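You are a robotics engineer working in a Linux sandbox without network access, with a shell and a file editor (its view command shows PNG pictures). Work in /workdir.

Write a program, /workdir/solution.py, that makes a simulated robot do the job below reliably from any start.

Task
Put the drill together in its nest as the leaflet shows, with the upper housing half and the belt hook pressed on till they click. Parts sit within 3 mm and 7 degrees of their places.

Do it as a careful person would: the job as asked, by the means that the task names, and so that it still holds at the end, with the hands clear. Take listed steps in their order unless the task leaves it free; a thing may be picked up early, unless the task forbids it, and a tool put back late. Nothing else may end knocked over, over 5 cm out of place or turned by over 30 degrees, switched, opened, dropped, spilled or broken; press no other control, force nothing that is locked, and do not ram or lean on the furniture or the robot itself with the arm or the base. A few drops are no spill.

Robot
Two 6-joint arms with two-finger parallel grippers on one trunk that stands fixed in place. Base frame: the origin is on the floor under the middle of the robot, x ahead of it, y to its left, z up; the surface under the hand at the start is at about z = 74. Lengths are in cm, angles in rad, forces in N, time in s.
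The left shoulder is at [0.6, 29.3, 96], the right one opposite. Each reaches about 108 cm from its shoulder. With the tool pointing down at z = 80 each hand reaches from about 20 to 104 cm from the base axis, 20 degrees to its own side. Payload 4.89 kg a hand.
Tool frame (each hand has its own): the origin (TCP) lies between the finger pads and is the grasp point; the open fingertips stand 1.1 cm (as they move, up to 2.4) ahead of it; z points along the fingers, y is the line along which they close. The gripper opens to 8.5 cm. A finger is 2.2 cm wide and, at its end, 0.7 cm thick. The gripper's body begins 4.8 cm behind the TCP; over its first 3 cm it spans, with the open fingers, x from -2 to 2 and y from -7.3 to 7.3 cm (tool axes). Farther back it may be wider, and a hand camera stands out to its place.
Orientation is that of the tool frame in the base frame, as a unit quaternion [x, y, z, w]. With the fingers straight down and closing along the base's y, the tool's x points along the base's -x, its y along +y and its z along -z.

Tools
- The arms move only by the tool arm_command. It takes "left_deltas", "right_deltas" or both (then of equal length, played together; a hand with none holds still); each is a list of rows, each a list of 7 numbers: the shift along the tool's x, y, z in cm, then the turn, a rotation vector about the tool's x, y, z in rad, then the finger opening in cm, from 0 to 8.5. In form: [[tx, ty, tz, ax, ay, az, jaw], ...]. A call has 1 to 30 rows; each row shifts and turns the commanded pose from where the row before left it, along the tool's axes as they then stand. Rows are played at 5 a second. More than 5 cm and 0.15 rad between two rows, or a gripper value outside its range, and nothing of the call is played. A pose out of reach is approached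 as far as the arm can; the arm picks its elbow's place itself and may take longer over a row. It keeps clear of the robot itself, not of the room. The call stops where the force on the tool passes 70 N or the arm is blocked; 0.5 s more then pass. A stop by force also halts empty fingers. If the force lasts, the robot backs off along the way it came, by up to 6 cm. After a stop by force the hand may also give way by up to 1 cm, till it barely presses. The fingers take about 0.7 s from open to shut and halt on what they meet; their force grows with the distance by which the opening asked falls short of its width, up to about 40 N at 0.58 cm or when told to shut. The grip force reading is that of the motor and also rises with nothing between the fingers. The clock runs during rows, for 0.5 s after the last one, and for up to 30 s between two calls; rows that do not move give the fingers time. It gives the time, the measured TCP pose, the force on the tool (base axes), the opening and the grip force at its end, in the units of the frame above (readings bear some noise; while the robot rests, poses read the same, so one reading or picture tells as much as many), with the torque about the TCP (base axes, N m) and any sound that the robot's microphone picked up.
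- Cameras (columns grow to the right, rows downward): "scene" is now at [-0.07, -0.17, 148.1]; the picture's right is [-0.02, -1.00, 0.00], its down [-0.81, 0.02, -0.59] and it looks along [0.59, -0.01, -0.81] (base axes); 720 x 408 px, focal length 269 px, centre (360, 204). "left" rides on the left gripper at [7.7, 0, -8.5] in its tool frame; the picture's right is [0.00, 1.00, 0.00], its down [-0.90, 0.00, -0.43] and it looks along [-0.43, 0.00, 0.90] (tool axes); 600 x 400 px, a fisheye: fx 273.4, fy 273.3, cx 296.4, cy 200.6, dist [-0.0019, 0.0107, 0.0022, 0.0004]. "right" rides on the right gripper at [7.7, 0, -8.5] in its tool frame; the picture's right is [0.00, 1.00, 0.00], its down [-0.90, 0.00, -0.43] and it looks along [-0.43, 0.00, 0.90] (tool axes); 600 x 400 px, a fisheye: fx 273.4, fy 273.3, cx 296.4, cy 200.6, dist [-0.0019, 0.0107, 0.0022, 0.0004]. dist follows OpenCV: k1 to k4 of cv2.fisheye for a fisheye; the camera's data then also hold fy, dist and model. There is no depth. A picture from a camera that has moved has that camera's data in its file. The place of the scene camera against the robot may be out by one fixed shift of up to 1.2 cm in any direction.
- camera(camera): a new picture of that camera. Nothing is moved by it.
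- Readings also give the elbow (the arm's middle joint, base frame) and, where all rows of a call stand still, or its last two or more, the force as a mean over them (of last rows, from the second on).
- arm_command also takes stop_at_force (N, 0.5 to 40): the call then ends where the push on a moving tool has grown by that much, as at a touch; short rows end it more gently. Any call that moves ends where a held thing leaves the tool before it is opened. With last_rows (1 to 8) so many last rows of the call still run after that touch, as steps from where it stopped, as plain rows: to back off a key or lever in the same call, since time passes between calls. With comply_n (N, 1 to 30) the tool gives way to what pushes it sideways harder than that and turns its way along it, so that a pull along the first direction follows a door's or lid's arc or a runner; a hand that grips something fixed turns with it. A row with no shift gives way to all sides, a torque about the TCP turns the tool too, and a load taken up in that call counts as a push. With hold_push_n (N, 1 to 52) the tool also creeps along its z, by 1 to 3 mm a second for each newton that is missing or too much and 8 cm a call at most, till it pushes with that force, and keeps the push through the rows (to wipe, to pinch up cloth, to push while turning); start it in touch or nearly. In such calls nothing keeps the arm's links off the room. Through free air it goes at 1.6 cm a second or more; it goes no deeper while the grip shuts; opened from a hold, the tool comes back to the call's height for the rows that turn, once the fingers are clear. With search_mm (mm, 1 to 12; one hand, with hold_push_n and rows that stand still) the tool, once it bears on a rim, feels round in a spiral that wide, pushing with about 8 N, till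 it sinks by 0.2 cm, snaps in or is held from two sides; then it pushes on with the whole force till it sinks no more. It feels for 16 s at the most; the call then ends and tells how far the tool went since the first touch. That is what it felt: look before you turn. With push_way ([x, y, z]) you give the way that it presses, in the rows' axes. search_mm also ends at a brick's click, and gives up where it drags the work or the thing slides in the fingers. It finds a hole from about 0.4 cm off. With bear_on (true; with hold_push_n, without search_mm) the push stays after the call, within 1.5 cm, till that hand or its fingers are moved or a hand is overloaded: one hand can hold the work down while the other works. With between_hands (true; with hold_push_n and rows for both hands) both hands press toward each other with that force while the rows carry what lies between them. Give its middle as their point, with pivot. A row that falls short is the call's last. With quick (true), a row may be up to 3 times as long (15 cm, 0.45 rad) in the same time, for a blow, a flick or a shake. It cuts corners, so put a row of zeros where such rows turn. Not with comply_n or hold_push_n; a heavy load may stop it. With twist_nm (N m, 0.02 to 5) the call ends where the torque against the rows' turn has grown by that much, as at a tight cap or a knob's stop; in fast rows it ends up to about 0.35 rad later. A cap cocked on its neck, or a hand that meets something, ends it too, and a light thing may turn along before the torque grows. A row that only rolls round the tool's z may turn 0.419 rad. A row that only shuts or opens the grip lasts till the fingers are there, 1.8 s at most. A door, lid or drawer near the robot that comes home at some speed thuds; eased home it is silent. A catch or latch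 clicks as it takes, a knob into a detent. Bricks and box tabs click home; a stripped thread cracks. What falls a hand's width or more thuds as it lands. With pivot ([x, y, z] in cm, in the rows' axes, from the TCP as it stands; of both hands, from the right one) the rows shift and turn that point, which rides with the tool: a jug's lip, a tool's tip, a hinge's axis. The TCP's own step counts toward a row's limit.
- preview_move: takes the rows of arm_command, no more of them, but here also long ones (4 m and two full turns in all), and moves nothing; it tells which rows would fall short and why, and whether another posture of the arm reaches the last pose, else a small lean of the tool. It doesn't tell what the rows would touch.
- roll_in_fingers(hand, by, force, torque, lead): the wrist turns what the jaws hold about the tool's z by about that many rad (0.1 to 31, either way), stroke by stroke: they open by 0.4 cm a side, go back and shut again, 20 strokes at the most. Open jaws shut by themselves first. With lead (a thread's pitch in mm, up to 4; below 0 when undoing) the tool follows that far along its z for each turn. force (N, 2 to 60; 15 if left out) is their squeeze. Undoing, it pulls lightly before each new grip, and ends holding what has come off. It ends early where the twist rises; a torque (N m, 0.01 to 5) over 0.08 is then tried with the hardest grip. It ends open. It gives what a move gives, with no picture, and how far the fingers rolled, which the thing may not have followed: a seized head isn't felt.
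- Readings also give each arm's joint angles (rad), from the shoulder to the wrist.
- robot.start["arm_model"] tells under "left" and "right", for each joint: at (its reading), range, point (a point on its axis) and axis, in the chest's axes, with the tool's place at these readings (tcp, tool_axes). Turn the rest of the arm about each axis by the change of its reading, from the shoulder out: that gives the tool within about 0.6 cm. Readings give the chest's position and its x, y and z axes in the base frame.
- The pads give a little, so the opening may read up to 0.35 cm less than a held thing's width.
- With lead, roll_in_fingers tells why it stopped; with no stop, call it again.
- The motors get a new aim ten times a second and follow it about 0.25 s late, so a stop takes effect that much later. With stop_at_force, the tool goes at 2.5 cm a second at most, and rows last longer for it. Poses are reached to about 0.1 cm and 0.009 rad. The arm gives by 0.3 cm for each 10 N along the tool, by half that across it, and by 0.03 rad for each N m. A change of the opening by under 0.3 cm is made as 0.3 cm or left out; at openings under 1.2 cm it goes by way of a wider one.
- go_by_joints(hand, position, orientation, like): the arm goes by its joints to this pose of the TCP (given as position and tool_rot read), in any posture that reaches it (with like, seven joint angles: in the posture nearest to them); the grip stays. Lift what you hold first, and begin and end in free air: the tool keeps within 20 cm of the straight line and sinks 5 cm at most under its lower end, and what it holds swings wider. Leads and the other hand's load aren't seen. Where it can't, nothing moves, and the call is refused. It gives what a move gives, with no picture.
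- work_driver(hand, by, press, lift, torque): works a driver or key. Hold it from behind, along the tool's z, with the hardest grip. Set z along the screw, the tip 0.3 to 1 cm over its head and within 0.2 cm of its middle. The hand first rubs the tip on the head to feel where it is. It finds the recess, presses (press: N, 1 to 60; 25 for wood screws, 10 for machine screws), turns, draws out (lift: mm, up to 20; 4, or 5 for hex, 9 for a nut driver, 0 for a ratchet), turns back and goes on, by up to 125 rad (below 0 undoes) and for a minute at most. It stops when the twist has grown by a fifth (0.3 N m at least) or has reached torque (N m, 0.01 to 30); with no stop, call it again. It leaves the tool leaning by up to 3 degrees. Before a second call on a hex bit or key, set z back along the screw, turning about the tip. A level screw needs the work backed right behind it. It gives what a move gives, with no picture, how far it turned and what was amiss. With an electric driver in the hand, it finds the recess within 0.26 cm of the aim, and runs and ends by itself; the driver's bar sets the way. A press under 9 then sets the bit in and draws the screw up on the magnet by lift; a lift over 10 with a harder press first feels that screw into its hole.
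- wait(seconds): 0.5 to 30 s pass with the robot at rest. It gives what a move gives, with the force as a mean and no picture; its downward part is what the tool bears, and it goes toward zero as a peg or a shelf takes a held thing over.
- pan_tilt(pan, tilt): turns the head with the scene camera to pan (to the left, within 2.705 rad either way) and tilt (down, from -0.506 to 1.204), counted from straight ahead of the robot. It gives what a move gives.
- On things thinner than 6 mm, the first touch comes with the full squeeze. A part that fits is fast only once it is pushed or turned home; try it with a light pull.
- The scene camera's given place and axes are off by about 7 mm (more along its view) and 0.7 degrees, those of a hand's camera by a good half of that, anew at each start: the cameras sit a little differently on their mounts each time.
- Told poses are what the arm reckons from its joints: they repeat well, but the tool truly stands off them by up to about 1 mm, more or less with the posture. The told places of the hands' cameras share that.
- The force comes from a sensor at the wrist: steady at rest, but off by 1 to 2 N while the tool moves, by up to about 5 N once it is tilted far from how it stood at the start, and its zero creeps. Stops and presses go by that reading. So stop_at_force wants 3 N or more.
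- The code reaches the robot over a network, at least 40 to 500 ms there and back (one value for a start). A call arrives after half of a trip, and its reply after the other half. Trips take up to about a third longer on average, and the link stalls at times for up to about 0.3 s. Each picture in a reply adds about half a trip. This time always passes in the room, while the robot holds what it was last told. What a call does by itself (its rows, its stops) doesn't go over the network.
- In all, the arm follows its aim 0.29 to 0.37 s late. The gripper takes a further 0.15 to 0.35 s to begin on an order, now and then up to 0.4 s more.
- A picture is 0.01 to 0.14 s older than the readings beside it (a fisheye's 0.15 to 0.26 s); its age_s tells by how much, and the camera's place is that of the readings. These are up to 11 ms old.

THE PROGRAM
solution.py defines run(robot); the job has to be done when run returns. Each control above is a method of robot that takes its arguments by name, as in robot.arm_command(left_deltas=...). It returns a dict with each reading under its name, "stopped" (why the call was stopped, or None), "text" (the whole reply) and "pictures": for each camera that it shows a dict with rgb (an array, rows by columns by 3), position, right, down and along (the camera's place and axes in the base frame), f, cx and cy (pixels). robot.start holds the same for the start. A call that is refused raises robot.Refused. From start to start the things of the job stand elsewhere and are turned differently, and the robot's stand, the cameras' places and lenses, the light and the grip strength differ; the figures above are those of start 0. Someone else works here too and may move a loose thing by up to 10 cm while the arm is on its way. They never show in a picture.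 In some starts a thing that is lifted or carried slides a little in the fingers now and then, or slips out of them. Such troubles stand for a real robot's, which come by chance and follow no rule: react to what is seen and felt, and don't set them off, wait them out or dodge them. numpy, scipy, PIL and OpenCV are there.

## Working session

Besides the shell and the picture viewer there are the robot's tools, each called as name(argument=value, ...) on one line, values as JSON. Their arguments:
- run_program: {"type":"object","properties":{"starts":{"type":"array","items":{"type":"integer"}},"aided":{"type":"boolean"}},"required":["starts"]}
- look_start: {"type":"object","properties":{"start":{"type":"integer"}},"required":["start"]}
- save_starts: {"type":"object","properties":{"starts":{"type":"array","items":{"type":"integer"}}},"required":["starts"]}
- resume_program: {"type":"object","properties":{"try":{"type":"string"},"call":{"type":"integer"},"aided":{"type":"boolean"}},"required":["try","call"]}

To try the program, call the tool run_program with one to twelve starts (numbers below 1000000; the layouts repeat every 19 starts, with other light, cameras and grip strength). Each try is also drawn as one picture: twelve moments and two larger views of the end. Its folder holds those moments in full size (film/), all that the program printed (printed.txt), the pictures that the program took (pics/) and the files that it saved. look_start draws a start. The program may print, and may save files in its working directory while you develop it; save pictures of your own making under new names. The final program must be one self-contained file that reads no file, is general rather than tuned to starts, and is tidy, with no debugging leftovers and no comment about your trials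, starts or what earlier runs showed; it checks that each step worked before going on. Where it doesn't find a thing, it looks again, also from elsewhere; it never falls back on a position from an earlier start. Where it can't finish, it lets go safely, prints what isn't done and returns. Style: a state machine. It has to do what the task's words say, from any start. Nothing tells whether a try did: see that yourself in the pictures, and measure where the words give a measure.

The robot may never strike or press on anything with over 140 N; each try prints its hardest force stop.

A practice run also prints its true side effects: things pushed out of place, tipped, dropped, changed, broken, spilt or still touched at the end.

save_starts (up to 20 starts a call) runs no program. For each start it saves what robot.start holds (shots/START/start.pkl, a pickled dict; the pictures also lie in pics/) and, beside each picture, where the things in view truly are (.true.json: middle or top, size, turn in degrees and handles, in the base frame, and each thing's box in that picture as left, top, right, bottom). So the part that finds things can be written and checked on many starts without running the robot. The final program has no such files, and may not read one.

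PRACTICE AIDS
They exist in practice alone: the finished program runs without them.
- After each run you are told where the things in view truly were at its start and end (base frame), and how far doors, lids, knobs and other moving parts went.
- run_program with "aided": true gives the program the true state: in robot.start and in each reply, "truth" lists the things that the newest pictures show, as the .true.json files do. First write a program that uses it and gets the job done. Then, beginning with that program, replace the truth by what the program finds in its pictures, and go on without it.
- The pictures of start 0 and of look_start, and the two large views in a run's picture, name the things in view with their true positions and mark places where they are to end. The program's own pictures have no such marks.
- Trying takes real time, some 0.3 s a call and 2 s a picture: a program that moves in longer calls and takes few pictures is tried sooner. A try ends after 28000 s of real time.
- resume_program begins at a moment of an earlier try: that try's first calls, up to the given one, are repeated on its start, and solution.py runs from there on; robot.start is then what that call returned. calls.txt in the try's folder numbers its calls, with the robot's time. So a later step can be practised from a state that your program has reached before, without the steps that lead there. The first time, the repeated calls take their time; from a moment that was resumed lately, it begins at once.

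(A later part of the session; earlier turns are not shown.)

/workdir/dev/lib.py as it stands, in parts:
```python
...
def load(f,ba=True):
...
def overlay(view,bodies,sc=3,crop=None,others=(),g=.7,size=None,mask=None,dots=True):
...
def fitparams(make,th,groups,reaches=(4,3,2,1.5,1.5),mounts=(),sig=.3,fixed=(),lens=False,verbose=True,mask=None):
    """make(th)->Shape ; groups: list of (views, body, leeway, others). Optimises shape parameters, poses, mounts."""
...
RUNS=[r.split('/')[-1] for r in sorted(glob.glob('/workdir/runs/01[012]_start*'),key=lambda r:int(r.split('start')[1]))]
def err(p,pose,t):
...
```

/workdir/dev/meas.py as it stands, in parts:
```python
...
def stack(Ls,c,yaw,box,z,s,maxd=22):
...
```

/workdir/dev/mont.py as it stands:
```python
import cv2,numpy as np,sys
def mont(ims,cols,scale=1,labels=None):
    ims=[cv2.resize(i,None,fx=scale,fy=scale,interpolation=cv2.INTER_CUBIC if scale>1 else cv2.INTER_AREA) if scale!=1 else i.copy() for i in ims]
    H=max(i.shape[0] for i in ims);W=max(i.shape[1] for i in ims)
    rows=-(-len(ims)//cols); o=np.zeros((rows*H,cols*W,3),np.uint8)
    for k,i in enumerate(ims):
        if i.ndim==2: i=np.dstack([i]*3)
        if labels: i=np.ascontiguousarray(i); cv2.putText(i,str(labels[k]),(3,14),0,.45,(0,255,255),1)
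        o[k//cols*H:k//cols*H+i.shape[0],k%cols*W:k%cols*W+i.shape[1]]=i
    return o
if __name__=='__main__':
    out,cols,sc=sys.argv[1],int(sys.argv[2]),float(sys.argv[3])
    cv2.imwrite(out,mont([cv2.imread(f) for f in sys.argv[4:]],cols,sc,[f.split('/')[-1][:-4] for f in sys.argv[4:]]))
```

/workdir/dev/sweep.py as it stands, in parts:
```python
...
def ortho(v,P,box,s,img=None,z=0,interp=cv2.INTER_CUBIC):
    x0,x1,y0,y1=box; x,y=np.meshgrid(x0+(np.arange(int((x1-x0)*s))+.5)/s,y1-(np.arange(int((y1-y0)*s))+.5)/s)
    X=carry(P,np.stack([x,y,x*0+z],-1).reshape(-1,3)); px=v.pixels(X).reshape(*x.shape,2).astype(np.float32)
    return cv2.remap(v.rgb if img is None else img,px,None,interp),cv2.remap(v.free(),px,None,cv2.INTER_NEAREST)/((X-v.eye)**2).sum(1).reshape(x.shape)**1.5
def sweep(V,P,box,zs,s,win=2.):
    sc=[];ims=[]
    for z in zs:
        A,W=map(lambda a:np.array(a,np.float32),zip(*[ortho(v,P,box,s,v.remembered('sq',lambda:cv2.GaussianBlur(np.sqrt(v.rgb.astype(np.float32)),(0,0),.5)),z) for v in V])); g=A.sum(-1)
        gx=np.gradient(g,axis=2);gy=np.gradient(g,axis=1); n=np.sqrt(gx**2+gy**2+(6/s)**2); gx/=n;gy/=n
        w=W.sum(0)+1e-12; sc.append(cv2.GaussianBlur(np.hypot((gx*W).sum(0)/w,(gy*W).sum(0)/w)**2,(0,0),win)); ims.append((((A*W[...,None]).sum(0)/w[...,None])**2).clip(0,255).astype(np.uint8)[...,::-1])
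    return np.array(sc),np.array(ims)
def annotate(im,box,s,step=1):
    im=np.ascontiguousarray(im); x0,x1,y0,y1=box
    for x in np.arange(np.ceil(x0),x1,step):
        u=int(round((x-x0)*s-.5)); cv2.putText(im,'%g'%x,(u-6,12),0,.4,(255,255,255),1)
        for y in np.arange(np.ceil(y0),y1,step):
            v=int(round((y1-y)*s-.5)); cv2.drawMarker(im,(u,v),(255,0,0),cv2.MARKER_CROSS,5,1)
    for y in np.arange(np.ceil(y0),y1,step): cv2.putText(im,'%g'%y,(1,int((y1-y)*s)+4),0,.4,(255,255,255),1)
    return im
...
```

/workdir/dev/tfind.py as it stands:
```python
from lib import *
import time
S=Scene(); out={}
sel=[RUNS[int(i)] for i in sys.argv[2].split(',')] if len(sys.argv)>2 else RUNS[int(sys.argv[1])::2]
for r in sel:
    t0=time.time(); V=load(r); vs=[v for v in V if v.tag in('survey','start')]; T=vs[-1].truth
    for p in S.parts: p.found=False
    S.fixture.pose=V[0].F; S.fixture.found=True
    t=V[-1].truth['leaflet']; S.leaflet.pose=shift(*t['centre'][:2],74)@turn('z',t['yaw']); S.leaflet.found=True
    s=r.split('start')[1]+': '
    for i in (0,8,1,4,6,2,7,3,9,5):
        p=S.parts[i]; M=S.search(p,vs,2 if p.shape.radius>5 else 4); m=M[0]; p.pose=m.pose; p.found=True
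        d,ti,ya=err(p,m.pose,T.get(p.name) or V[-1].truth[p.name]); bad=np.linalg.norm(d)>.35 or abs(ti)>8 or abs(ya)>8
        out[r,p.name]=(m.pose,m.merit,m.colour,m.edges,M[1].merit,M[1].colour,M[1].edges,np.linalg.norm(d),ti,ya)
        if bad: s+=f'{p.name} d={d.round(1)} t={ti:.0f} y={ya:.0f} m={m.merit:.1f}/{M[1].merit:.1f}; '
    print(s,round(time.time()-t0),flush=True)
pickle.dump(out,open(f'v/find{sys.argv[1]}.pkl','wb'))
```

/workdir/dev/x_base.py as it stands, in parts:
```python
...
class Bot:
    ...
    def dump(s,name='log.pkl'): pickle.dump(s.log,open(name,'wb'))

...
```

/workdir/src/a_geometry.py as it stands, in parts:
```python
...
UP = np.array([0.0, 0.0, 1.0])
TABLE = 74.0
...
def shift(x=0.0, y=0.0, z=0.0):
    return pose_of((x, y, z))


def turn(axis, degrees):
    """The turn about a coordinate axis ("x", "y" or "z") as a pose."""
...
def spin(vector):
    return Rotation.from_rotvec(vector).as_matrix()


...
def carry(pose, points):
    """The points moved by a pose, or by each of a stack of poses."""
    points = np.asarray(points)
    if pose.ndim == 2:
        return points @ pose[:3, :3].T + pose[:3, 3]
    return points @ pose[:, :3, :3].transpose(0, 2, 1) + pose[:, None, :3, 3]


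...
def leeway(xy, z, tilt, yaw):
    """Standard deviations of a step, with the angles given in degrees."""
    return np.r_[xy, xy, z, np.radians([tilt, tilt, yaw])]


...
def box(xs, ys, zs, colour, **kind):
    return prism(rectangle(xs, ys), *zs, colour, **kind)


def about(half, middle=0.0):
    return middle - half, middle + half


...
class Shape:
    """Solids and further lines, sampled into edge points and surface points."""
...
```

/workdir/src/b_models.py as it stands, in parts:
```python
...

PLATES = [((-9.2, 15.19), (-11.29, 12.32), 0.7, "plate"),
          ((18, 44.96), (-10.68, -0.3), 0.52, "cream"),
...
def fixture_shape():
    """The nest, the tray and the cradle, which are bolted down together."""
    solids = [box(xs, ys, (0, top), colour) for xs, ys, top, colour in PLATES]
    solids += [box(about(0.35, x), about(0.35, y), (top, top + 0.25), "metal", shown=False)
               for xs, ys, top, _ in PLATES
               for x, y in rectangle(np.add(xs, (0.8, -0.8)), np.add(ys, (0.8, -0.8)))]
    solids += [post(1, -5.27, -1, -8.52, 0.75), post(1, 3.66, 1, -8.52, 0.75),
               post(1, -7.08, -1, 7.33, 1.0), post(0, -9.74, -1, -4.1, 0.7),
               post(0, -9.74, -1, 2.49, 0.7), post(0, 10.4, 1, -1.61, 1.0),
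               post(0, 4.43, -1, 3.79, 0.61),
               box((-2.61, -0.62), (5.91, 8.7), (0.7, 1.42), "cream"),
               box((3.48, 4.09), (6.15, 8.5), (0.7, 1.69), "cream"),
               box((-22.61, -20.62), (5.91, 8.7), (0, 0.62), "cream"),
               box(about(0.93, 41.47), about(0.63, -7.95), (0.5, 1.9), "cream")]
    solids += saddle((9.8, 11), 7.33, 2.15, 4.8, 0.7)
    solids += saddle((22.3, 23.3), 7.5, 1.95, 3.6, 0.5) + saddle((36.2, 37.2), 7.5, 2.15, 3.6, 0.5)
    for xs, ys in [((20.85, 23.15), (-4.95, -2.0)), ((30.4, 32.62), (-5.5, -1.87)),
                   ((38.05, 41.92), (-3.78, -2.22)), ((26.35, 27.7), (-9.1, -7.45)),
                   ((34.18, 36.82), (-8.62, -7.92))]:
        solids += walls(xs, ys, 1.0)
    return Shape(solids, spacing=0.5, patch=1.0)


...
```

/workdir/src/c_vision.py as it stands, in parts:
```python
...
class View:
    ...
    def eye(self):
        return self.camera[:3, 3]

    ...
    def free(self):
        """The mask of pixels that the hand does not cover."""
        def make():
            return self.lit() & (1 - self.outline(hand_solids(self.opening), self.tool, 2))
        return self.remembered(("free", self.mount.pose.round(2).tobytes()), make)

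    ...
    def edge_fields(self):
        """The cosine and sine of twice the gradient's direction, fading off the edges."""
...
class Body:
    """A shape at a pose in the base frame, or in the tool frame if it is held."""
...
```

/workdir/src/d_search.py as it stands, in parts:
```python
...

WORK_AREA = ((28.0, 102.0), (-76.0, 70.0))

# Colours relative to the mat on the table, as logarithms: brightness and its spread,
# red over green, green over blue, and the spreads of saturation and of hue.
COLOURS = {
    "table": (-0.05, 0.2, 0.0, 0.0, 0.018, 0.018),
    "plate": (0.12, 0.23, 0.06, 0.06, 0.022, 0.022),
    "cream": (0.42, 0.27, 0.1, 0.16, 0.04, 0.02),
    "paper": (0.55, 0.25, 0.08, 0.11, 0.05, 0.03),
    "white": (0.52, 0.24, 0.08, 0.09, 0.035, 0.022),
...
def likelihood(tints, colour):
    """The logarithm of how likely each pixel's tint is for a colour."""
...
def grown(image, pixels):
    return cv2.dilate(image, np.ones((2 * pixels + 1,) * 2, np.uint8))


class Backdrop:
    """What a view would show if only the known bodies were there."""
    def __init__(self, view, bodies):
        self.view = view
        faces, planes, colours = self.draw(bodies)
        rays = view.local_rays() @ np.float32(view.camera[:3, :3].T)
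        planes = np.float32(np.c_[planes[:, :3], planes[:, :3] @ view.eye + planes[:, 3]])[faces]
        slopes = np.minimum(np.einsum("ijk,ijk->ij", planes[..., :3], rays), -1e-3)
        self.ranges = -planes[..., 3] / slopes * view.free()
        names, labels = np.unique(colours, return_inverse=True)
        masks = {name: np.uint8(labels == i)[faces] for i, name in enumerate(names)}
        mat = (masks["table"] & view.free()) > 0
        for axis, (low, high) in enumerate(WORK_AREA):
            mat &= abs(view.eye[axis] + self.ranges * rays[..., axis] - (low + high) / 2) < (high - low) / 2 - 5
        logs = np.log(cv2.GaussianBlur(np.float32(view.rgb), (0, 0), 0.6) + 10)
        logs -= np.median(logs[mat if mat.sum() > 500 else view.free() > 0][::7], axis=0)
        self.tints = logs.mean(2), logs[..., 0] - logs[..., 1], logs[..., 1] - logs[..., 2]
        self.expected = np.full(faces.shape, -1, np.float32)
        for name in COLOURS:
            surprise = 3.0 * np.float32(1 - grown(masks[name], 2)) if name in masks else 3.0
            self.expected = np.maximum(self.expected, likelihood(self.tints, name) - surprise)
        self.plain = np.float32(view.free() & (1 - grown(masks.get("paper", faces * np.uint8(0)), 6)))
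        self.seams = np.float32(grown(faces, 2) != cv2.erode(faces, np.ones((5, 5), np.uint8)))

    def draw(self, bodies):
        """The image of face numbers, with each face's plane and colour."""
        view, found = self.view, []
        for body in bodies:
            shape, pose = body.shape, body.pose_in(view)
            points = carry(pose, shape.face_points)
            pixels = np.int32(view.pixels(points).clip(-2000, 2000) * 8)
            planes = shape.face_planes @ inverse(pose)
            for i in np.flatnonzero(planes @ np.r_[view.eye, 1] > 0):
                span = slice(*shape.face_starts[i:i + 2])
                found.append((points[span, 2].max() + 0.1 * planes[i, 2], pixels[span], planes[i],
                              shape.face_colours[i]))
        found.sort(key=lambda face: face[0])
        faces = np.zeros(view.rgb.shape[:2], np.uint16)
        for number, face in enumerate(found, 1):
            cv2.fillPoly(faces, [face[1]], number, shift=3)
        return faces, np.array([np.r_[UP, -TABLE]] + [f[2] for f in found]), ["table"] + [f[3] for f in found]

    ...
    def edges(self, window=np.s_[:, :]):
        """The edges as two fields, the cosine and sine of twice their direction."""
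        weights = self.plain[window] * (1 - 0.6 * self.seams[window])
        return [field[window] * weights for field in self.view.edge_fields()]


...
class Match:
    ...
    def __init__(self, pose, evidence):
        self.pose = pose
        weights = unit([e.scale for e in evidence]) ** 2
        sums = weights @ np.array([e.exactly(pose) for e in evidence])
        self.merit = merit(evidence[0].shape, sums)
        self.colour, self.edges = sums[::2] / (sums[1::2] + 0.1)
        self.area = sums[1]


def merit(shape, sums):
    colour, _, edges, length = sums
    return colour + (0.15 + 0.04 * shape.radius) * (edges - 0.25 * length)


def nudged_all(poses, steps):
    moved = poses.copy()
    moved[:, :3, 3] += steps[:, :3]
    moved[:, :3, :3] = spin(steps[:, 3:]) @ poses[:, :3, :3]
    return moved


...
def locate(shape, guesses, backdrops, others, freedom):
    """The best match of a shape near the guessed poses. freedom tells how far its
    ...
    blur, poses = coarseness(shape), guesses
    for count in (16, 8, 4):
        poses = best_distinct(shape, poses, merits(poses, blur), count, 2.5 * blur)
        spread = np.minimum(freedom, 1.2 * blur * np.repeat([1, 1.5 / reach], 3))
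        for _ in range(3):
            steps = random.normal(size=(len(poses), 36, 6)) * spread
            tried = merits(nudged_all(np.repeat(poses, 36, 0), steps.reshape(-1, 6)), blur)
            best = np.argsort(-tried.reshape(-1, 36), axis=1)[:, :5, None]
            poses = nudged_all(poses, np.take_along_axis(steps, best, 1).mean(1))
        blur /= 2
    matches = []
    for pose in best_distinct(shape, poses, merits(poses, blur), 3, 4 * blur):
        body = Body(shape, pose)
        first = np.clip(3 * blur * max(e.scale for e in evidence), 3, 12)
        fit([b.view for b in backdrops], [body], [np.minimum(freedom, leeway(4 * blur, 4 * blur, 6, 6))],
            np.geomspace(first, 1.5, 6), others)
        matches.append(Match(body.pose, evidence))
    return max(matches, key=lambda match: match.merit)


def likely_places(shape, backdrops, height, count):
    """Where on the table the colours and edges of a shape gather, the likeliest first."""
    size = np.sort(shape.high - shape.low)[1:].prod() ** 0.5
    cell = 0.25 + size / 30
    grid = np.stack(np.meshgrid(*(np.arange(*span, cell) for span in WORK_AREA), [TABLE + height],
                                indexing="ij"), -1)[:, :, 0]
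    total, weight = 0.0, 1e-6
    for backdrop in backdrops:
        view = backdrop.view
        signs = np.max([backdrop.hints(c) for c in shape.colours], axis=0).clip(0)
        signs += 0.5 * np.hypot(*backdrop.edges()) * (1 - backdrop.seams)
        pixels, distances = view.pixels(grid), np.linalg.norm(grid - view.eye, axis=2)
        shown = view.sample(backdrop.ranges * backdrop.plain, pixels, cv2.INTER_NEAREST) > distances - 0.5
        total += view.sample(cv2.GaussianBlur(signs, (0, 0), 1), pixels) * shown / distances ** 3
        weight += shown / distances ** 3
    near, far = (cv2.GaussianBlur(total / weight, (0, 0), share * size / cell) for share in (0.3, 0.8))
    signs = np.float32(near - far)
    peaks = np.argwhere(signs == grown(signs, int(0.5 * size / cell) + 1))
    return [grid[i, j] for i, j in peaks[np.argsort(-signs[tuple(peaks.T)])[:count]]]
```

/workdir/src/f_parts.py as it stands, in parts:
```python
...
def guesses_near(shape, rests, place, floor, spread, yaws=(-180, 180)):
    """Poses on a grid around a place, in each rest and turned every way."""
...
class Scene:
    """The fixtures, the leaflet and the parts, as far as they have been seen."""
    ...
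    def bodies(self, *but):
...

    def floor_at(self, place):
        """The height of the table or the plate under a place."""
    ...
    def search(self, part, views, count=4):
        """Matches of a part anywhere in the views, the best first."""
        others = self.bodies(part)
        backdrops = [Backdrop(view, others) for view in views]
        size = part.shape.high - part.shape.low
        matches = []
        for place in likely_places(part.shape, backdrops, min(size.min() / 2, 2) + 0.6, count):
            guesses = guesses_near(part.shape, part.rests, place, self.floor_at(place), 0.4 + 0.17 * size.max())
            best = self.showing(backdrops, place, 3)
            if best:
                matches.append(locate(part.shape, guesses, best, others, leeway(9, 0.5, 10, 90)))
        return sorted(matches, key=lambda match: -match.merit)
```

View /workdir/v/a.png

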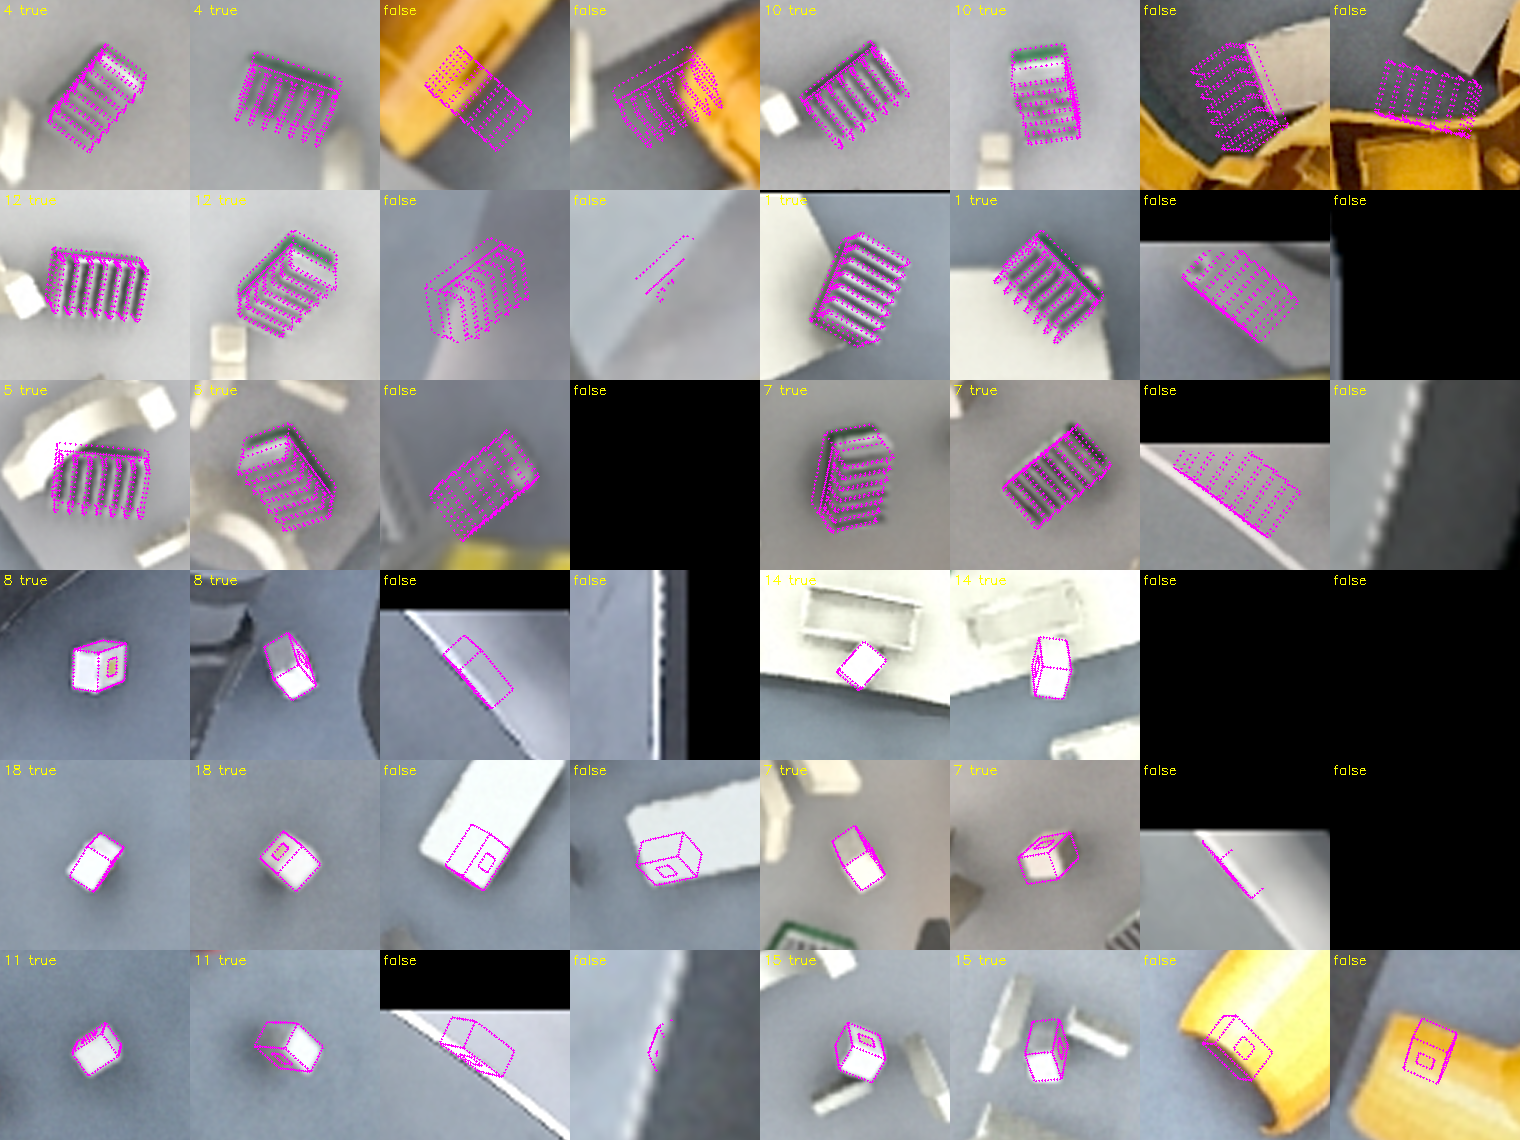

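```bash
cd /workdir; cat > dev/t4.py <<'E'
from sweep import *
ims=[]
for k in (6,8,14):
    V=load(RUNS[k]); vs=[v for v in V if v.tag in('survey','start')]; box_=(20,120,-95,85); s=3
    A,W=map(lambda a:np.array(a,np.float32),zip(*[ortho(v,shift(z=74),box_,s) for v in vs])); W=W**3*1e12
    im=((A*W[...,None]).sum(0)/(W.sum(0)[...,None]+1e-12)).astype(np.uint8)[...,::-1]; ims.append(annotate(im,box_,s,10))
V=load(RUNS[18]); vs=[v for v in V if v.l['hand']=='left' and v.tag in('survey','lower housing half','belt hook')]; F=vs[0].F
box_=(-26,-16,2,13); 
sc,I=sweep(vs,F,box_,np.arange(0.3,1.3,.1),26); z=sc.reshape(len(sc),-1).mean(1); print(z.round(3))
a=annotate(I[3],box_,26)
V=load(RUNS[17]); vs=[v for v in V if v.l['hand']=='left' and v.tag in('survey','lower housing half','belt hook')]; F=vs[0].F
sc,I=sweep(vs,F,box_,np.arange(0.3,1.3,.1),26); z=sc.reshape(len(sc),-1).mean(1); print(z.round(3))
ims.append(np.vstack([a,annotate(I[3],box_,26)]))
cv2.imwrite('v/a.png',mont(ims,4))
E
python dev/t4.py
```

```text
[0.105 0.106 0.107 0.108 0.107 0.104 0.1   0.094 0.09  0.086]
[0.084 0.085 0.091 0.097 0.099 0.094 0.085 0.076 0.069 0.065]
```

View /workdir/v/a.png

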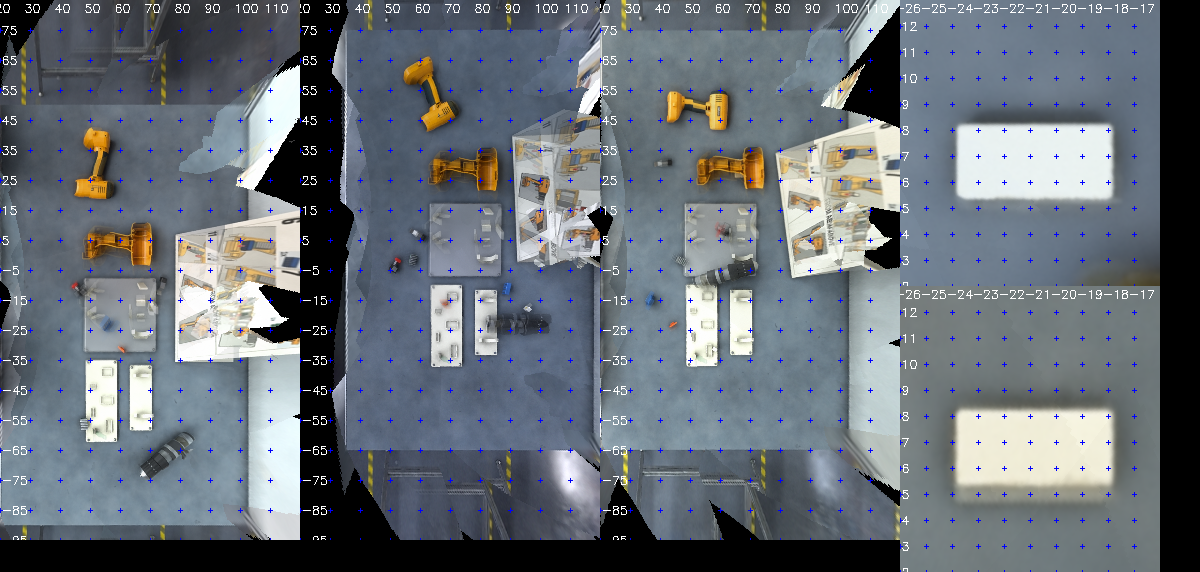

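```bash
cd /workdir
python - <<'E'
s=open('src/b_models.py').read()
s=s.replace('box((-22.61, -20.62), (5.91, 8.7), (0, 0.62), "cream")','box((-23.8, -17.8), (5.4, 8.25), (0, 0.65), "cream")')
s=s.replace('PLATES = [','BENCH = ((-63, 69), (-35, 37))\nPLATES = [')
open('src/b_models.py','w').write(s)
s=open('src/d_search.py').read()
s=s.replace("WORK_AREA = ((28.0, 102.0), (-76.0, 70.0))\n\n","")
a=s.index('        mat = (masks["table"]'); b=s.index("        logs = np.log")
s=s[:a]+'''        masks["glow"] = masks["table"] & grown(masks.get("orange", masks["table"] * 0), 30)
        mat = (masks["table"] & view.free() > 0) & (self.ranges < 1.8 * (view.eye[2] - TABLE))
'''+s[b:]
s=s.replace('''    "plate": (''','''    "glow": (-0.3, 0.3, 0.08, 0.07, 0.07, 0.025),
    "plate": (''')
s=s.replace('''def likely_places(shape, backdrops, height, count):
    """Where on the table the colours and edges of a shape gather, the likeliest first."""''','''def likely_places(shape, backdrops, plane, count):
    """Where on a plane over the bench the colours and edges of a shape gather."""''')
s=s.replace('''    grid = np.stack(np.meshgrid(*(np.arange(*span, cell) for span in WORK_AREA), [TABLE + height],
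                                indexing="ij"), -1)[:, :, 0]''','''    grid = carry(plane, np.stack(np.meshgrid(*(np.arange(*span, cell) for span in BENCH), [0]), -1)[:, :, 0])''')
s=s.replace("signs += 0.5 * np.hypot(*backdrop.edges()) * (1 - backdrop.seams)","signs += np.hypot(*backdrop.edges()) ** 2 * (1 - backdrop.seams)")
s=s.replace('''        self.area = sums[1]
''','''        self.area = sums[1]
        self.quality = self.area / (self.area + 0.3) * (0.5 * self.colour + self.edges)
''')
s=s.replace("(0.15 + 0.04 * shape.radius) * (edges - 0.25 * length)","(0.3 + 0.04 * shape.radius) * (edges - 0.15 * length)")
s=s.replace('''            poses = nudged_all(poses, np.take_along_axis(steps, best, 1).mean(1))
''','''            poses = nudged_all(poses, np.take_along_axis(steps, best, 1).mean(1))
            poses[:, 2, 3] += (TABLE - 0.1 - carry(poses, shape.corners)[..., 2].min(1)).clip(0)
''')
open('src/d_search.py','w').write(s)
s=open('src/f_parts.py').read()
s=s.replace("likely_places(part.shape, backdrops, min(size.min() / 2, 2) + 0.6, count)","likely_places(part.shape, backdrops, shift(z=min(size.min() / 2, 2) + 0.6) @ self.fixture.pose, count)")
open('src/f_parts.py','w').write(s)
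s=open('dev/tfind.py').read()
s=s.replace("2 if p.shape.radius>5 else 4","2 if p.shape.radius>5 else 8")
s=s.replace("bad=np.linalg.norm(d)>.35 or abs(ti)>8 or abs(ya)>8","bad=np.linalg.norm(d)>.8; ALL[r,p.name]=[(np.linalg.norm(err(p,q.pose,T.get(p.name) or V[-1].truth[p.name])[0]),q.merit,q.colour,q.edges,q.area,q.quality) for q in M]")
s=s.replace("out={}","out={}; ALL={}")+"pickle.dump(ALL,open(f'v/all{sys.argv[1]}.pkl','wb'))\n"
open('dev/tfind.py','w').write(s)
E
cat > dev/t5.py <<'E'
from lib import *
A={**pickle.load(open('v/all0.pkl','rb')),**pickle.load(open('v/all1.pkl','rb'))}
np.set_printoptions(precision=2)
for n in dict.fromkeys(k[1] for k in A):
    tr=np.array([next(m for m in v if m[0]<.9) for k,v in A.items() if k[1]==n and any(m[0]<.9 for m in v)]); fa=np.array([m for k,v in A.items() if k[1]==n for m in v if m[0]>3])
    print(f'{n:19}',len(tr),'true min',tr[:,1:].min(0),'med',np.median(tr[:,1:],0),'false max',fa[:,1:].max(0) if len(fa) else '')
E
export OMP_NUM_THREADS=1 OPENBLAS_NUM_THREADS=1; (python dev/tfind.py 0 > v/c0.txt 2>&1 &  python dev/tfind.py 1 > v/c1.txt 2>&1; wait); cat v/c0.txt v/c1.txt; python dev/t5.py
```

```text
0:  19
2:  20
4: motor controller d=[ 37.8 -66.5   0.9] t=97 y=-58 m=3.8/2.2;  19
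6:  21
8:  19
10: motor controller d=[35.  71.2 -0.9] t=14 y=42 m=2.6/1.9;  20
12:  20
14:  19
16:  20
18:  20
1:  21
3:  21
5:  20
7:  20
9:  21
11:  21
13:  21
15:  18
17:  21
lower housing half  19 true min [113.4    0.47   0.51 116.78   0.79] med [131.77   0.58   0.57 131.82   0.85] false max [ 67.37   0.45   0.29 135.84   0.45]
upper housing half  19 true min [80.63  0.31  0.61 98.52  0.81] med [110.43   0.58   0.7  123.56   0.98] false max [-15.28  -0.38   0.07 113.3   -0.18]
drive unit          19 true min [30.37  0.18  0.38 59.17  0.52] med [52.15  0.48  0.47 67.05  0.71] false max [17.79  0.47  0.52 55.1   0.57]
terminal block      19 true min [6.52 0.53 0.44 4.9  0.68] med [8.73 0.76 0.52 6.82 0.87] false max [3.75 0.   0.75 7.43 0.3 ]
gear selector       19 true min [2.79 0.57 0.37 2.18 0.65] med [3.8  0.73 0.47 2.98 0.75] false max [1.73 0.53 0.71 3.8  0.47]
speed trigger       19 true min [7.59 0.32 0.35 6.66 0.66] med [9.85 0.59 0.51 9.46 0.76] false max [4.1  0.65 0.67 9.88 0.59]
reversing bar       19 true min [1.31 0.59 0.18 1.24 0.46] med [1.77 0.71 0.28 1.84 0.54] false max [1.71 0.12 0.53 5.37 0.31]
motor controller    19 true min [-0.04 -0.14  0.2   7.25  0.12] med [7.68 0.52 0.31 7.87 0.54] false max [5.73 0.66 0.51 8.66 0.43]
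belt hook           19 true min [6.17 0.27 0.41 6.59 0.57] med [8.94 0.62 0.47 8.29 0.72] false max [3.53 0.71 0.48 8.16 0.49]
lamp module         19 true min [1.51 0.3  0.3  1.98 0.43] med [2.6  0.54 0.46 2.62 0.63] false max [1.99 0.76 0.38 3.01 0.5 ]
```

```bash
cd /workdir; python - <<'E'
s=open('src/d_search.py').read()
a=s.index('        self.expected = np.full'); b=s.index("    def draw(self")
s=s[:a]+'''        self.plain = np.float32(view.free() & (1 - grown(masks.get("paper", masks["table"] * 0), 6)))
        self.seams = np.float32(grown(faces, 2) != cv2.erode(faces, np.ones((5, 5), np.uint8)))
        self.busy = cv2.GaussianBlur(np.hypot(*view.edge_fields()) ** 2 * (1 - self.seams), (0, 0), 2)
        self.expected = np.full(faces.shape, -1, np.float32)
        for name in COLOURS:
            usual = grown(masks[name], 2) * (1.2 - 2 * self.busy).clip(0, 1) if name in masks else 0
            self.expected = np.maximum(self.expected, likelihood(self.tints, name) - 3 * (1 - usual))

'''+s[b:]
s=s.replace("signs += np.hypot(*backdrop.edges()) ** 2 * (1 - backdrop.seams)","signs += backdrop.busy")
open('src/d_search.py','w').write(s)
E
export OMP_NUM_THREADS=1 OPENBLAS_NUM_THREADS=1; (python dev/tfind.py 0 > v/c0.txt 2>&1 &  python dev/tfind.py 1 > v/c1.txt 2>&1; wait); cat v/c0.txt v/c1.txt | grep d=; python dev/t5.py
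cat > dev/tclose.py <<'E'
from lib import *
import time
S=Scene(); O={**pickle.load(open('v/find0.pkl','rb')),**pickle.load(open('v/find1.pkl','rb'))}; out={}
for r in RUNS[int(sys.argv[1])::2]:
    t0=time.time(); V=load(r); T=V[-1].truth; S.fixture.found=S.leaflet.found=True
    t=T['leaflet']; S.leaflet.pose=shift(*t['centre'][:2],74)@turn('z',t['yaw'])
    for p in S.parts: p.pose=O[r,p.name][0]; p.found=True
    s=r.split('start')[1]+': '
    for p in S.parts:
        vs=[v for v in V if v.tag==p.name]
        if not vs: continue
        S.fixture.pose=vs[0].F; o=S.bodies(p); B=[Backdrop(v,o) for v in vs]; c=carry(p.pose,p.shape.middle); t=vs[-1].truth[p.name]
        if np.linalg.norm(c-t['centre'])>1: c=np.array(t['centre'])
        m=locate(p.shape,guesses_near(p.shape,p.rests,c,S.floor_at(c),.4),B,o,leeway(9,.5,10,90)); p.pose=m.pose
        d,ti,ya=err(p,m.pose,t); d=d-(vs[0].F[:3,3]-np.r_[np.add(T['reversing bar']['centre'][:2],(8.,41.48)),74])
        R=turn('z',-t['yaw'])[:3,:3]
        out[r,p.name]=(m.pose,m.merit,m.colour,m.edges,m.quality,*(R@d),ti,ya,t['tilt'])
        if np.linalg.norm(d)>.22 or abs(ti)>3 or abs(ya)>2.5: s+=f"{p.name} d={d.round(1)} t={ti:.0f}({t['tilt']}) y={ya:.0f} q={m.quality:.2f}; "
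    print(s,round(time.time()-t0),flush=True)
pickle.dump(out,open(f'v/close{sys.argv[1]}.pkl','wb'))
E
cat > dev/t6.py <<'E'
from lib import *
A={**pickle.load(open('v/close0.pkl','rb')),**pickle.load(open('v/close1.pkl','rb'))}
np.set_printoptions(precision=2)
for n in dict.fromkeys(k[1] for k in A):
    a=np.array([v[1:] for k,v in A.items() if k[1]==n]); e=a[a[:,-1]<20,4:-1]
    print(f'{n:19}','min',a[:,1:4].min(0),'med',np.median(a[:,1:4],0),'err',np.median(e,0),'mad',1.5*np.median(abs(e-np.median(e,0)),0))
E
(python dev/tclose.py 0 > v/c0.txt 2>&1 &  python dev/tclose.py 1 > v/c1.txt 2>&1; wait); cat v/c0.txt v/c1.txt; python dev/t6.py
```

```text
4: motor controller d=[ 7.1 30.  -0.3] t=22 y=-14 m=2.6/1.3; belt hook d=[-13.2 -12.9   0.6] t=155 y=-59 m=1.9/0.7;  19
lower housing half  19 true min [113.41   0.47   0.52 116.78   0.79] med [131.77   0.58   0.57 131.82   0.85] false max [ 67.42   0.45   0.29 135.84   0.45]
upper housing half  19 true min [81.82  0.31  0.61 98.52  0.82] med [110.53   0.59   0.7  123.56   0.98] false max [-17.71  -0.42   0.07 116.24  -0.18]
drive unit          19 true min [33.07  0.26  0.38 59.27  0.55] med [52.92  0.51  0.47 67.    0.72] false max [22.74  0.59  0.43 54.88  0.57]
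terminal block      19 true min [6.46 0.54 0.44 4.79 0.68] med [8.8  0.76 0.52 6.82 0.87] false max [4.3  0.   0.74 7.43 0.3 ]
gear selector       19 true min [2.79 0.57 0.37 2.22 0.66] med [3.8  0.73 0.47 2.98 0.75] false max [1.73 0.53 0.69 3.8  0.53]
speed trigger       19 true min [8.12 0.37 0.35 6.67 0.68] med [10.06  0.61  0.51  9.45  0.78] false max [ 4.5   0.67  0.69 10.    0.77]
reversing bar       19 true min [1.43 0.61 0.18 1.28 0.46] med [1.77 0.71 0.27 1.83 0.53] false max [1.65 0.11 0.57 5.18 0.3 ]
motor controller    19 true min [1.28 0.04 0.19 7.17 0.2 ] med [7.67 0.55 0.3  8.01 0.55] false max [7.32 0.67 0.57 8.49 0.71]
belt hook           19 true min [0.75 0.05 0.23 3.27 0.24] med [9.18 0.65 0.47 8.29 0.75] false max [5.55 0.72 0.42 8.38 0.56]
lamp module         19 true min [1.53 0.35 0.3  1.94 0.46] med [2.81 0.59 0.46 2.62 0.67] false max [2.   0.76 0.41 3.02 0.51]
0: drive unit d=[-0.2  0.1 -0.1] t=0(12) y=0 q=0.75; motor controller d=[-0. -0.  0.] t=6(0) y=-1 q=0.71;  4
2: motor controller d=[-0.1  0.1  0. ] t=-4(12) y=0 q=0.76; reversing bar d=[ 0. -0. -0.] t=1(0) y=3 q=0.60;  3
4: drive unit d=[ 0.2 -0.1 -0. ] t=0(5) y=-0 q=0.79;  3
6: drive unit d=[ 0.2  0.1 -0.1] t=0(149) y=0 q=0.87; motor controller d=[-0.1 -0.1 -0.1] t=-6(25) y=-0 q=0.69;  3
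8:  3
10:  3
12: drive unit d=[ 0.  -0.2 -0.1] t=0(86) y=-0 q=0.81; motor controller d=[ 0.3  0.4 -0.4] t=24(0) y=1 q=0.50; reversing bar d=[ 0.1 -0.  -0.2] t=3(0) y=4 q=0.67;  3
14:  3
16: drive unit d=[ 0.2 -0.  -0.1] t=0(0) y=-0 q=0.83; reversing bar d=[ 0.1  0.  -0.2] t=1(0) y=0 q=0.68;  3
18: drive unit d=[ 0.2  0.1 -0.1] t=0(14) y=0 q=0.92;  2
1: drive unit d=[ 0.2  0.  -0.1] t=0(3) y=-0 q=0.86; motor controller d=[ 0.1 -0.1 -0.2] t=1(0) y=-0 q=0.58;  4
3: drive unit d=[ 0.  -0.2 -0.1] t=0(3) y=-0 q=0.63;  3
5: motor controller d=[ 0.2 -0.  -0. ] t=7(0) y=0 q=0.58;  3
7:  3
9:  3
11: reversing bar d=[ 0.   0.  -0.1] t=1(0) y=5 q=0.65;  3
13: speed trigger d=[ 0. -0. -0.] t=3(90) y=-1 q=0.75; motor controller d=[-0.1 -0.  -0.1] t=-7(18) y=0 q=0.61;  3
15: motor controller d=[-0. -0.  0.] t=5(90) y=0 q=0.66; reversing bar d=[ 0.1 -0.  -0.1] t=1(0) y=3 q=0.71;  3
17: motor controller d=[-0.  0.  0.] t=5(0) y=0 q=0.83; gear selector d=[-0.   0.1  0.3] t=-6(90) y=1 q=0.91;  3
lower housing half  min [0.44 0.57 0.81] med [0.54 0.61 0.88] err [-0.01 -0.08 -0.04 -0.05 -0.02] mad [0.02 0.03 0.04 0.38 0.14]
drive unit          min [0.3  0.44 0.62] med [0.55 0.52 0.79] err [-0.19 -0.01 -0.1   0.   -0.04] mad [0.03 0.03 0.04 0.   0.19]
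speed trigger       min [0.46 0.39 0.75] med [0.71 0.62 0.89] err [0.01 0.01 0.   1.19 0.09] mad [0.04 0.04 0.02 0.34 0.24]
motor controller    min [0.26 0.34 0.5 ] med [0.55 0.42 0.66] err [ 0.    0.01 -0.01  1.25  0.23] mad [0.05 0.05 0.05 0.71 0.36]
terminal block      min [0.64 0.52 0.82] med [0.76 0.68 1.02] err [ 0.01  0.   -0.09  1.4  -0.27] mad [0.02 0.05 0.02 0.4  0.36]
lamp module         min [0.47 0.38 0.55] med [0.66 0.6  0.81] err [ 0.02  0.   -0.01  1.03 -0.53] mad [0.04 0.03 0.03 0.72 0.59]
gear selector       min [0.48 0.53 0.8 ] med [0.76 0.62 0.89] err [-0.02 -0.04 -0.07  1.46  0.2 ] mad [0.03 0.01 0.03 0.73 0.83]
reversing bar       min [0.75 0.28 0.6 ] med [0.76 0.35 0.66] err [-0.    0.02 -0.1   1.52  0.39] mad [0.01 0.04 0.08 0.61 1.72]
upper housing half  min [0.29 0.69 0.88] med [0.63 0.75 1.07] err [-0.02 -0.01 -0.04  0.21 -0.21] mad [0.05 0.03 0.05 0.15 0.36]
belt hook           min [0.57 0.4  0.66] med [0.72 0.53 0.85] err [ 0.   -0.   -0.1   0.63 -0.1 ] mad [0.04 0.03 0.04 0.29 0.55]
```

```bash
cd /workdir; cat > dev/t3.py <<'E'
from lib import *
S=Scene(); O={**pickle.load(open('v/close0.pkl','rb')),**pickle.load(open('v/close1.pkl','rb'))}; ims=[];lab=[]
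for k,i in eval(sys.argv[1]):
    r=RUNS[k]; V=load(r); p=S.parts[i]; p.pose=O[r,p.name][0]
    for v in V:
        if v.tag==p.name:
            ims+=[overlay(v,b,crop=(p.position,p.shape.radius*1.15),size=225,g=.8) for b in ([],[p])]; lab+=[k,'']
cv2.imwrite('v/a.png',mont(ims,8,1,lab))
E
python dev/t3.py "[(k,3) for k in (0,12,5,13,15,17)]+[(17,6),(13,2)]"
```

```text
(no output)
```

View /workdir/v/a.png

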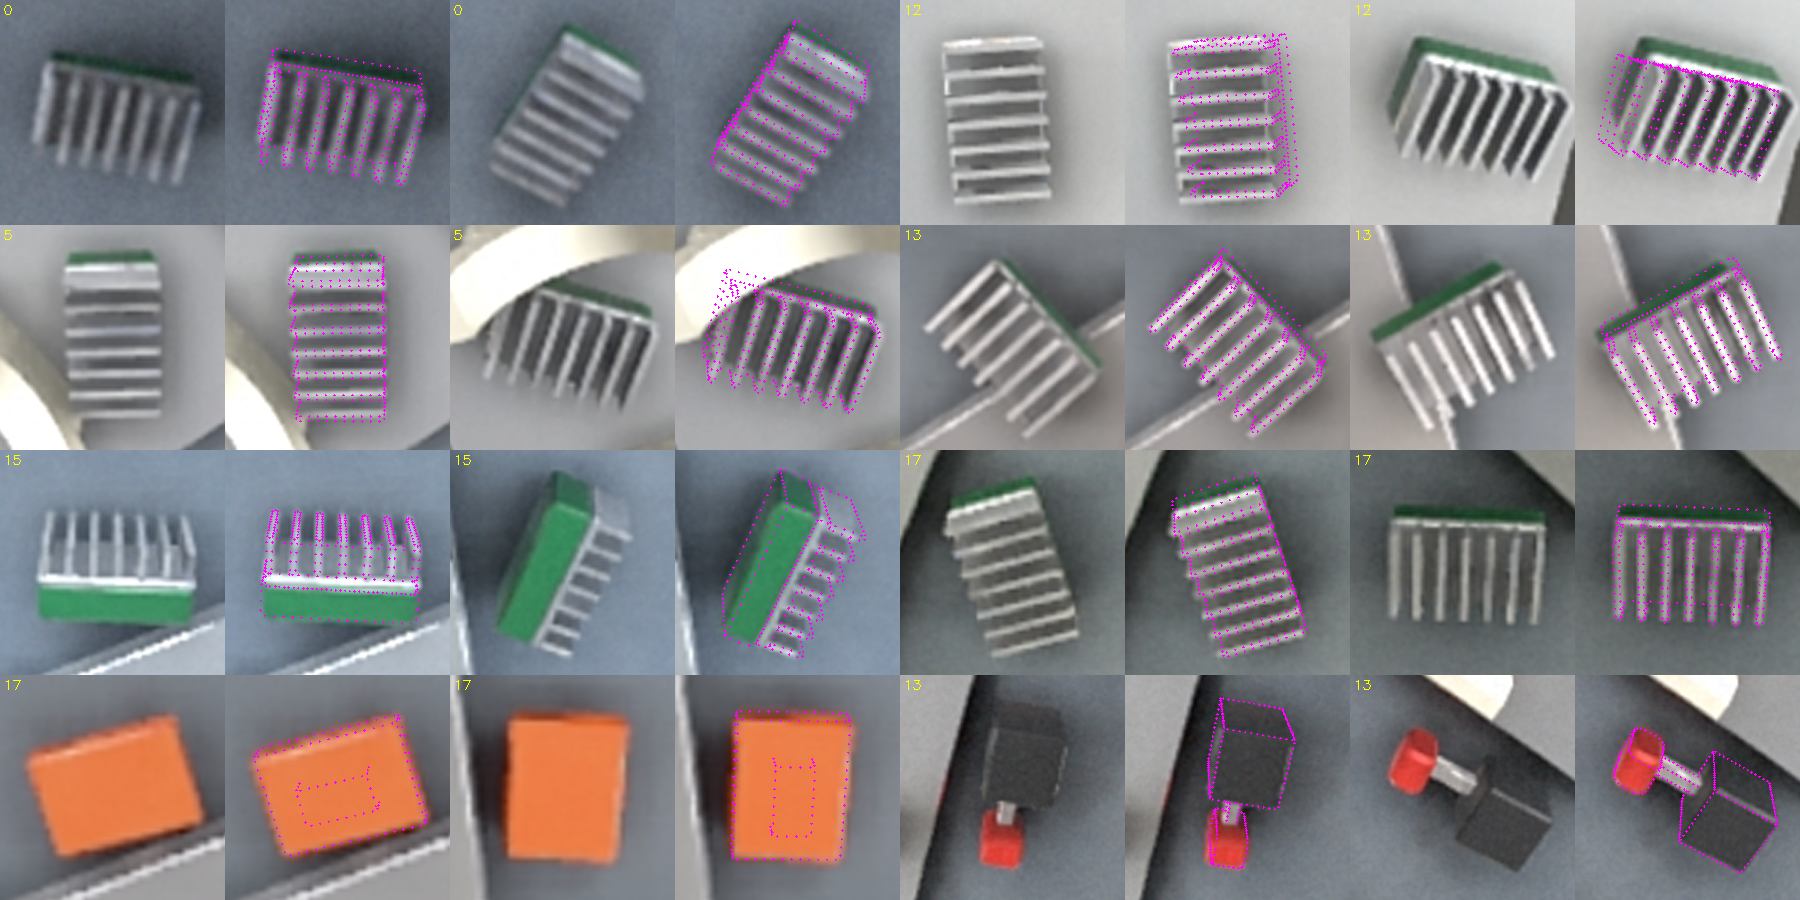

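```bash
cd /workdir; cat > dev/m_ctl.py <<'E'
from lib import *
S=Scene(); O={**pickle.load(open('v/close0.pkl','rb')),**pickle.load(open('v/close1.pkl','rb'))}
def groups(i,skip=()):
    G=[]; p=S.parts[i]
    for k,r in enumerate(RUNS):
        V=load(r); t=V[-1].truth[p.name]; vs=[v for v in V if v.tag==p.name]
        if k in skip or t['tilt'] not in(0,90) or not vs: continue
        P=O[r,p.name][0].copy(); R=P[:3,:3]; j=abs(R[2]).argmax(); a=R[:,j]*np.sign(R[2,j]); c=carry(P,p.shape.middle)
        P[:3,:3]=spin(np.cross(a,UP))@R; c[2]=t['centre'][2]+vs[0].F[2,3]-74; P[:3,3]=c-P[:3,:3]@p.shape.middle
        G.append((vs,Body(p.shape,P),leeway(.1,.04,.3,2),[Body(S.fixture.shape,vs[0].F)]))
    return G
def ctl(t):
    fins=[box(about(t['fx']),about(t['fw'],t['p']*i),(t['z2'],t['z3']),'metal') for i in range(-3,4)]
    return Shape([box(about(t['gx']),about(t['gy']),(t['z0'],t['z1']),'green'),box(about(t['mx']),about(t['my']),(t['z1'],t['z2']),'metal')]+fins,spacing=.15)
fp=lambda *a,**k: fitparams(*a,**k,verbose=False)
print({k:round(v,3) for k,v in fp(ctl,dict(fx=.98,fw=.06,p=.52,z2=.1,z3=.9,gx=.98,gy=1.7,z0=-.9,z1=-.2,mx=.98,my=1.62),groups(3,(12,)),reaches=(3,3,2,2,1.5,1.5)).items()})
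def sel(t): return Shape([box(about(t['x']),(t['y0'],t['y1']),about(t['z']),'ember'),box(about(t['tx']),(t['y1'],t['y2']),about(t['tz']),'ember')],spacing=.12)
print({k:round(v,3) for k,v in fp(sel,dict(x=1.17,y0=-.45,y1=0,z=.87,tx=.57,y2=.45,tz=.3),groups(6,(17,)),reaches=(3,3,2,2,1.5,1.5),fixed=('y0',)).items()})
def ter(t): return Shape([box(about(t['x']),about(t['y']),about(t['z']),'blue')]+[box(about(t['w'],t['p']*x),about(t['y']+.01),about(t['sz']),'gold') for x in(-1.5,-.5,.5,1.5)],spacing=.15)
print({k:round(v,3) for k,v in fp(ter,dict(x=1.77,y=.63,z=1.37,w=.1,p=.8,sz=1.),groups(4),reaches=(3,3,2,2,1.5,1.5)).items()})
def lam(t): return Shape([box(about(t['x']),about(t['y']),about(t['z']),'white'),box(about(t['x']+.01),about(t['ly']),about(t['lz']),'yellow')],spacing=.1)
print({k:round(v,3) for k,v in fp(lam,dict(x=.52,y=.67,z=.93,ly=.3,lz=.3),groups(5),reaches=(3,3,2,2,1.5,1.5)).items()})
def bar(t): return Shape([box(about(t['x']),about(t['y']),about(t['z']),'green'),box(about(t['cx']),about(t['cy']),about(t['cz']),'green')],spacing=.12)
print({k:round(v,3) for k,v in fp(bar,dict(x=.52,y=.32,z=2.77,cx=.73,cy=.45,cz=.55),groups(7),reaches=(3,3,2,2,1.5,1.5)).items()})
E
python dev/m_ctl.py
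```

```text
{'fx': np.float64(1.007), 'fw': np.float64(0.102), 'p': np.float64(0.517), 'z2': np.float64(-0.035), 'z3': np.float64(0.862), 'gx': np.float64(1.014), 'gy': np.float64(1.706), 'z0': np.float64(-0.839), 'z1': np.float64(-0.036), 'mx': np.float64(1.017), 'my': np.float64(1.707)}
{'x': np.float64(1.178), 'y0': -0.45, 'y1': np.float64(0.005), 'z': np.float64(0.826), 'tx': np.float64(0.561), 'y2': np.float64(0.453), 'tz': np.float64(0.273)}
{'x': np.float64(1.757), 'y': np.float64(0.62), 'z': np.float64(1.359), 'w': np.float64(0.126), 'p': np.float64(0.801), 'sz': np.float64(1.023)}
{'x': np.float64(0.536), 'y': np.float64(0.675), 'z': np.float64(0.908), 'ly': np.float64(0.314), 'lz': np.float64(0.316)}
{'x': np.float64(0.487), 'y': np.float64(0.281), 'z': np.float64(2.671), 'cx': np.float64(0.708), 'cy': np.float64(0.43), 'cz': np.float64(0.551)}
```

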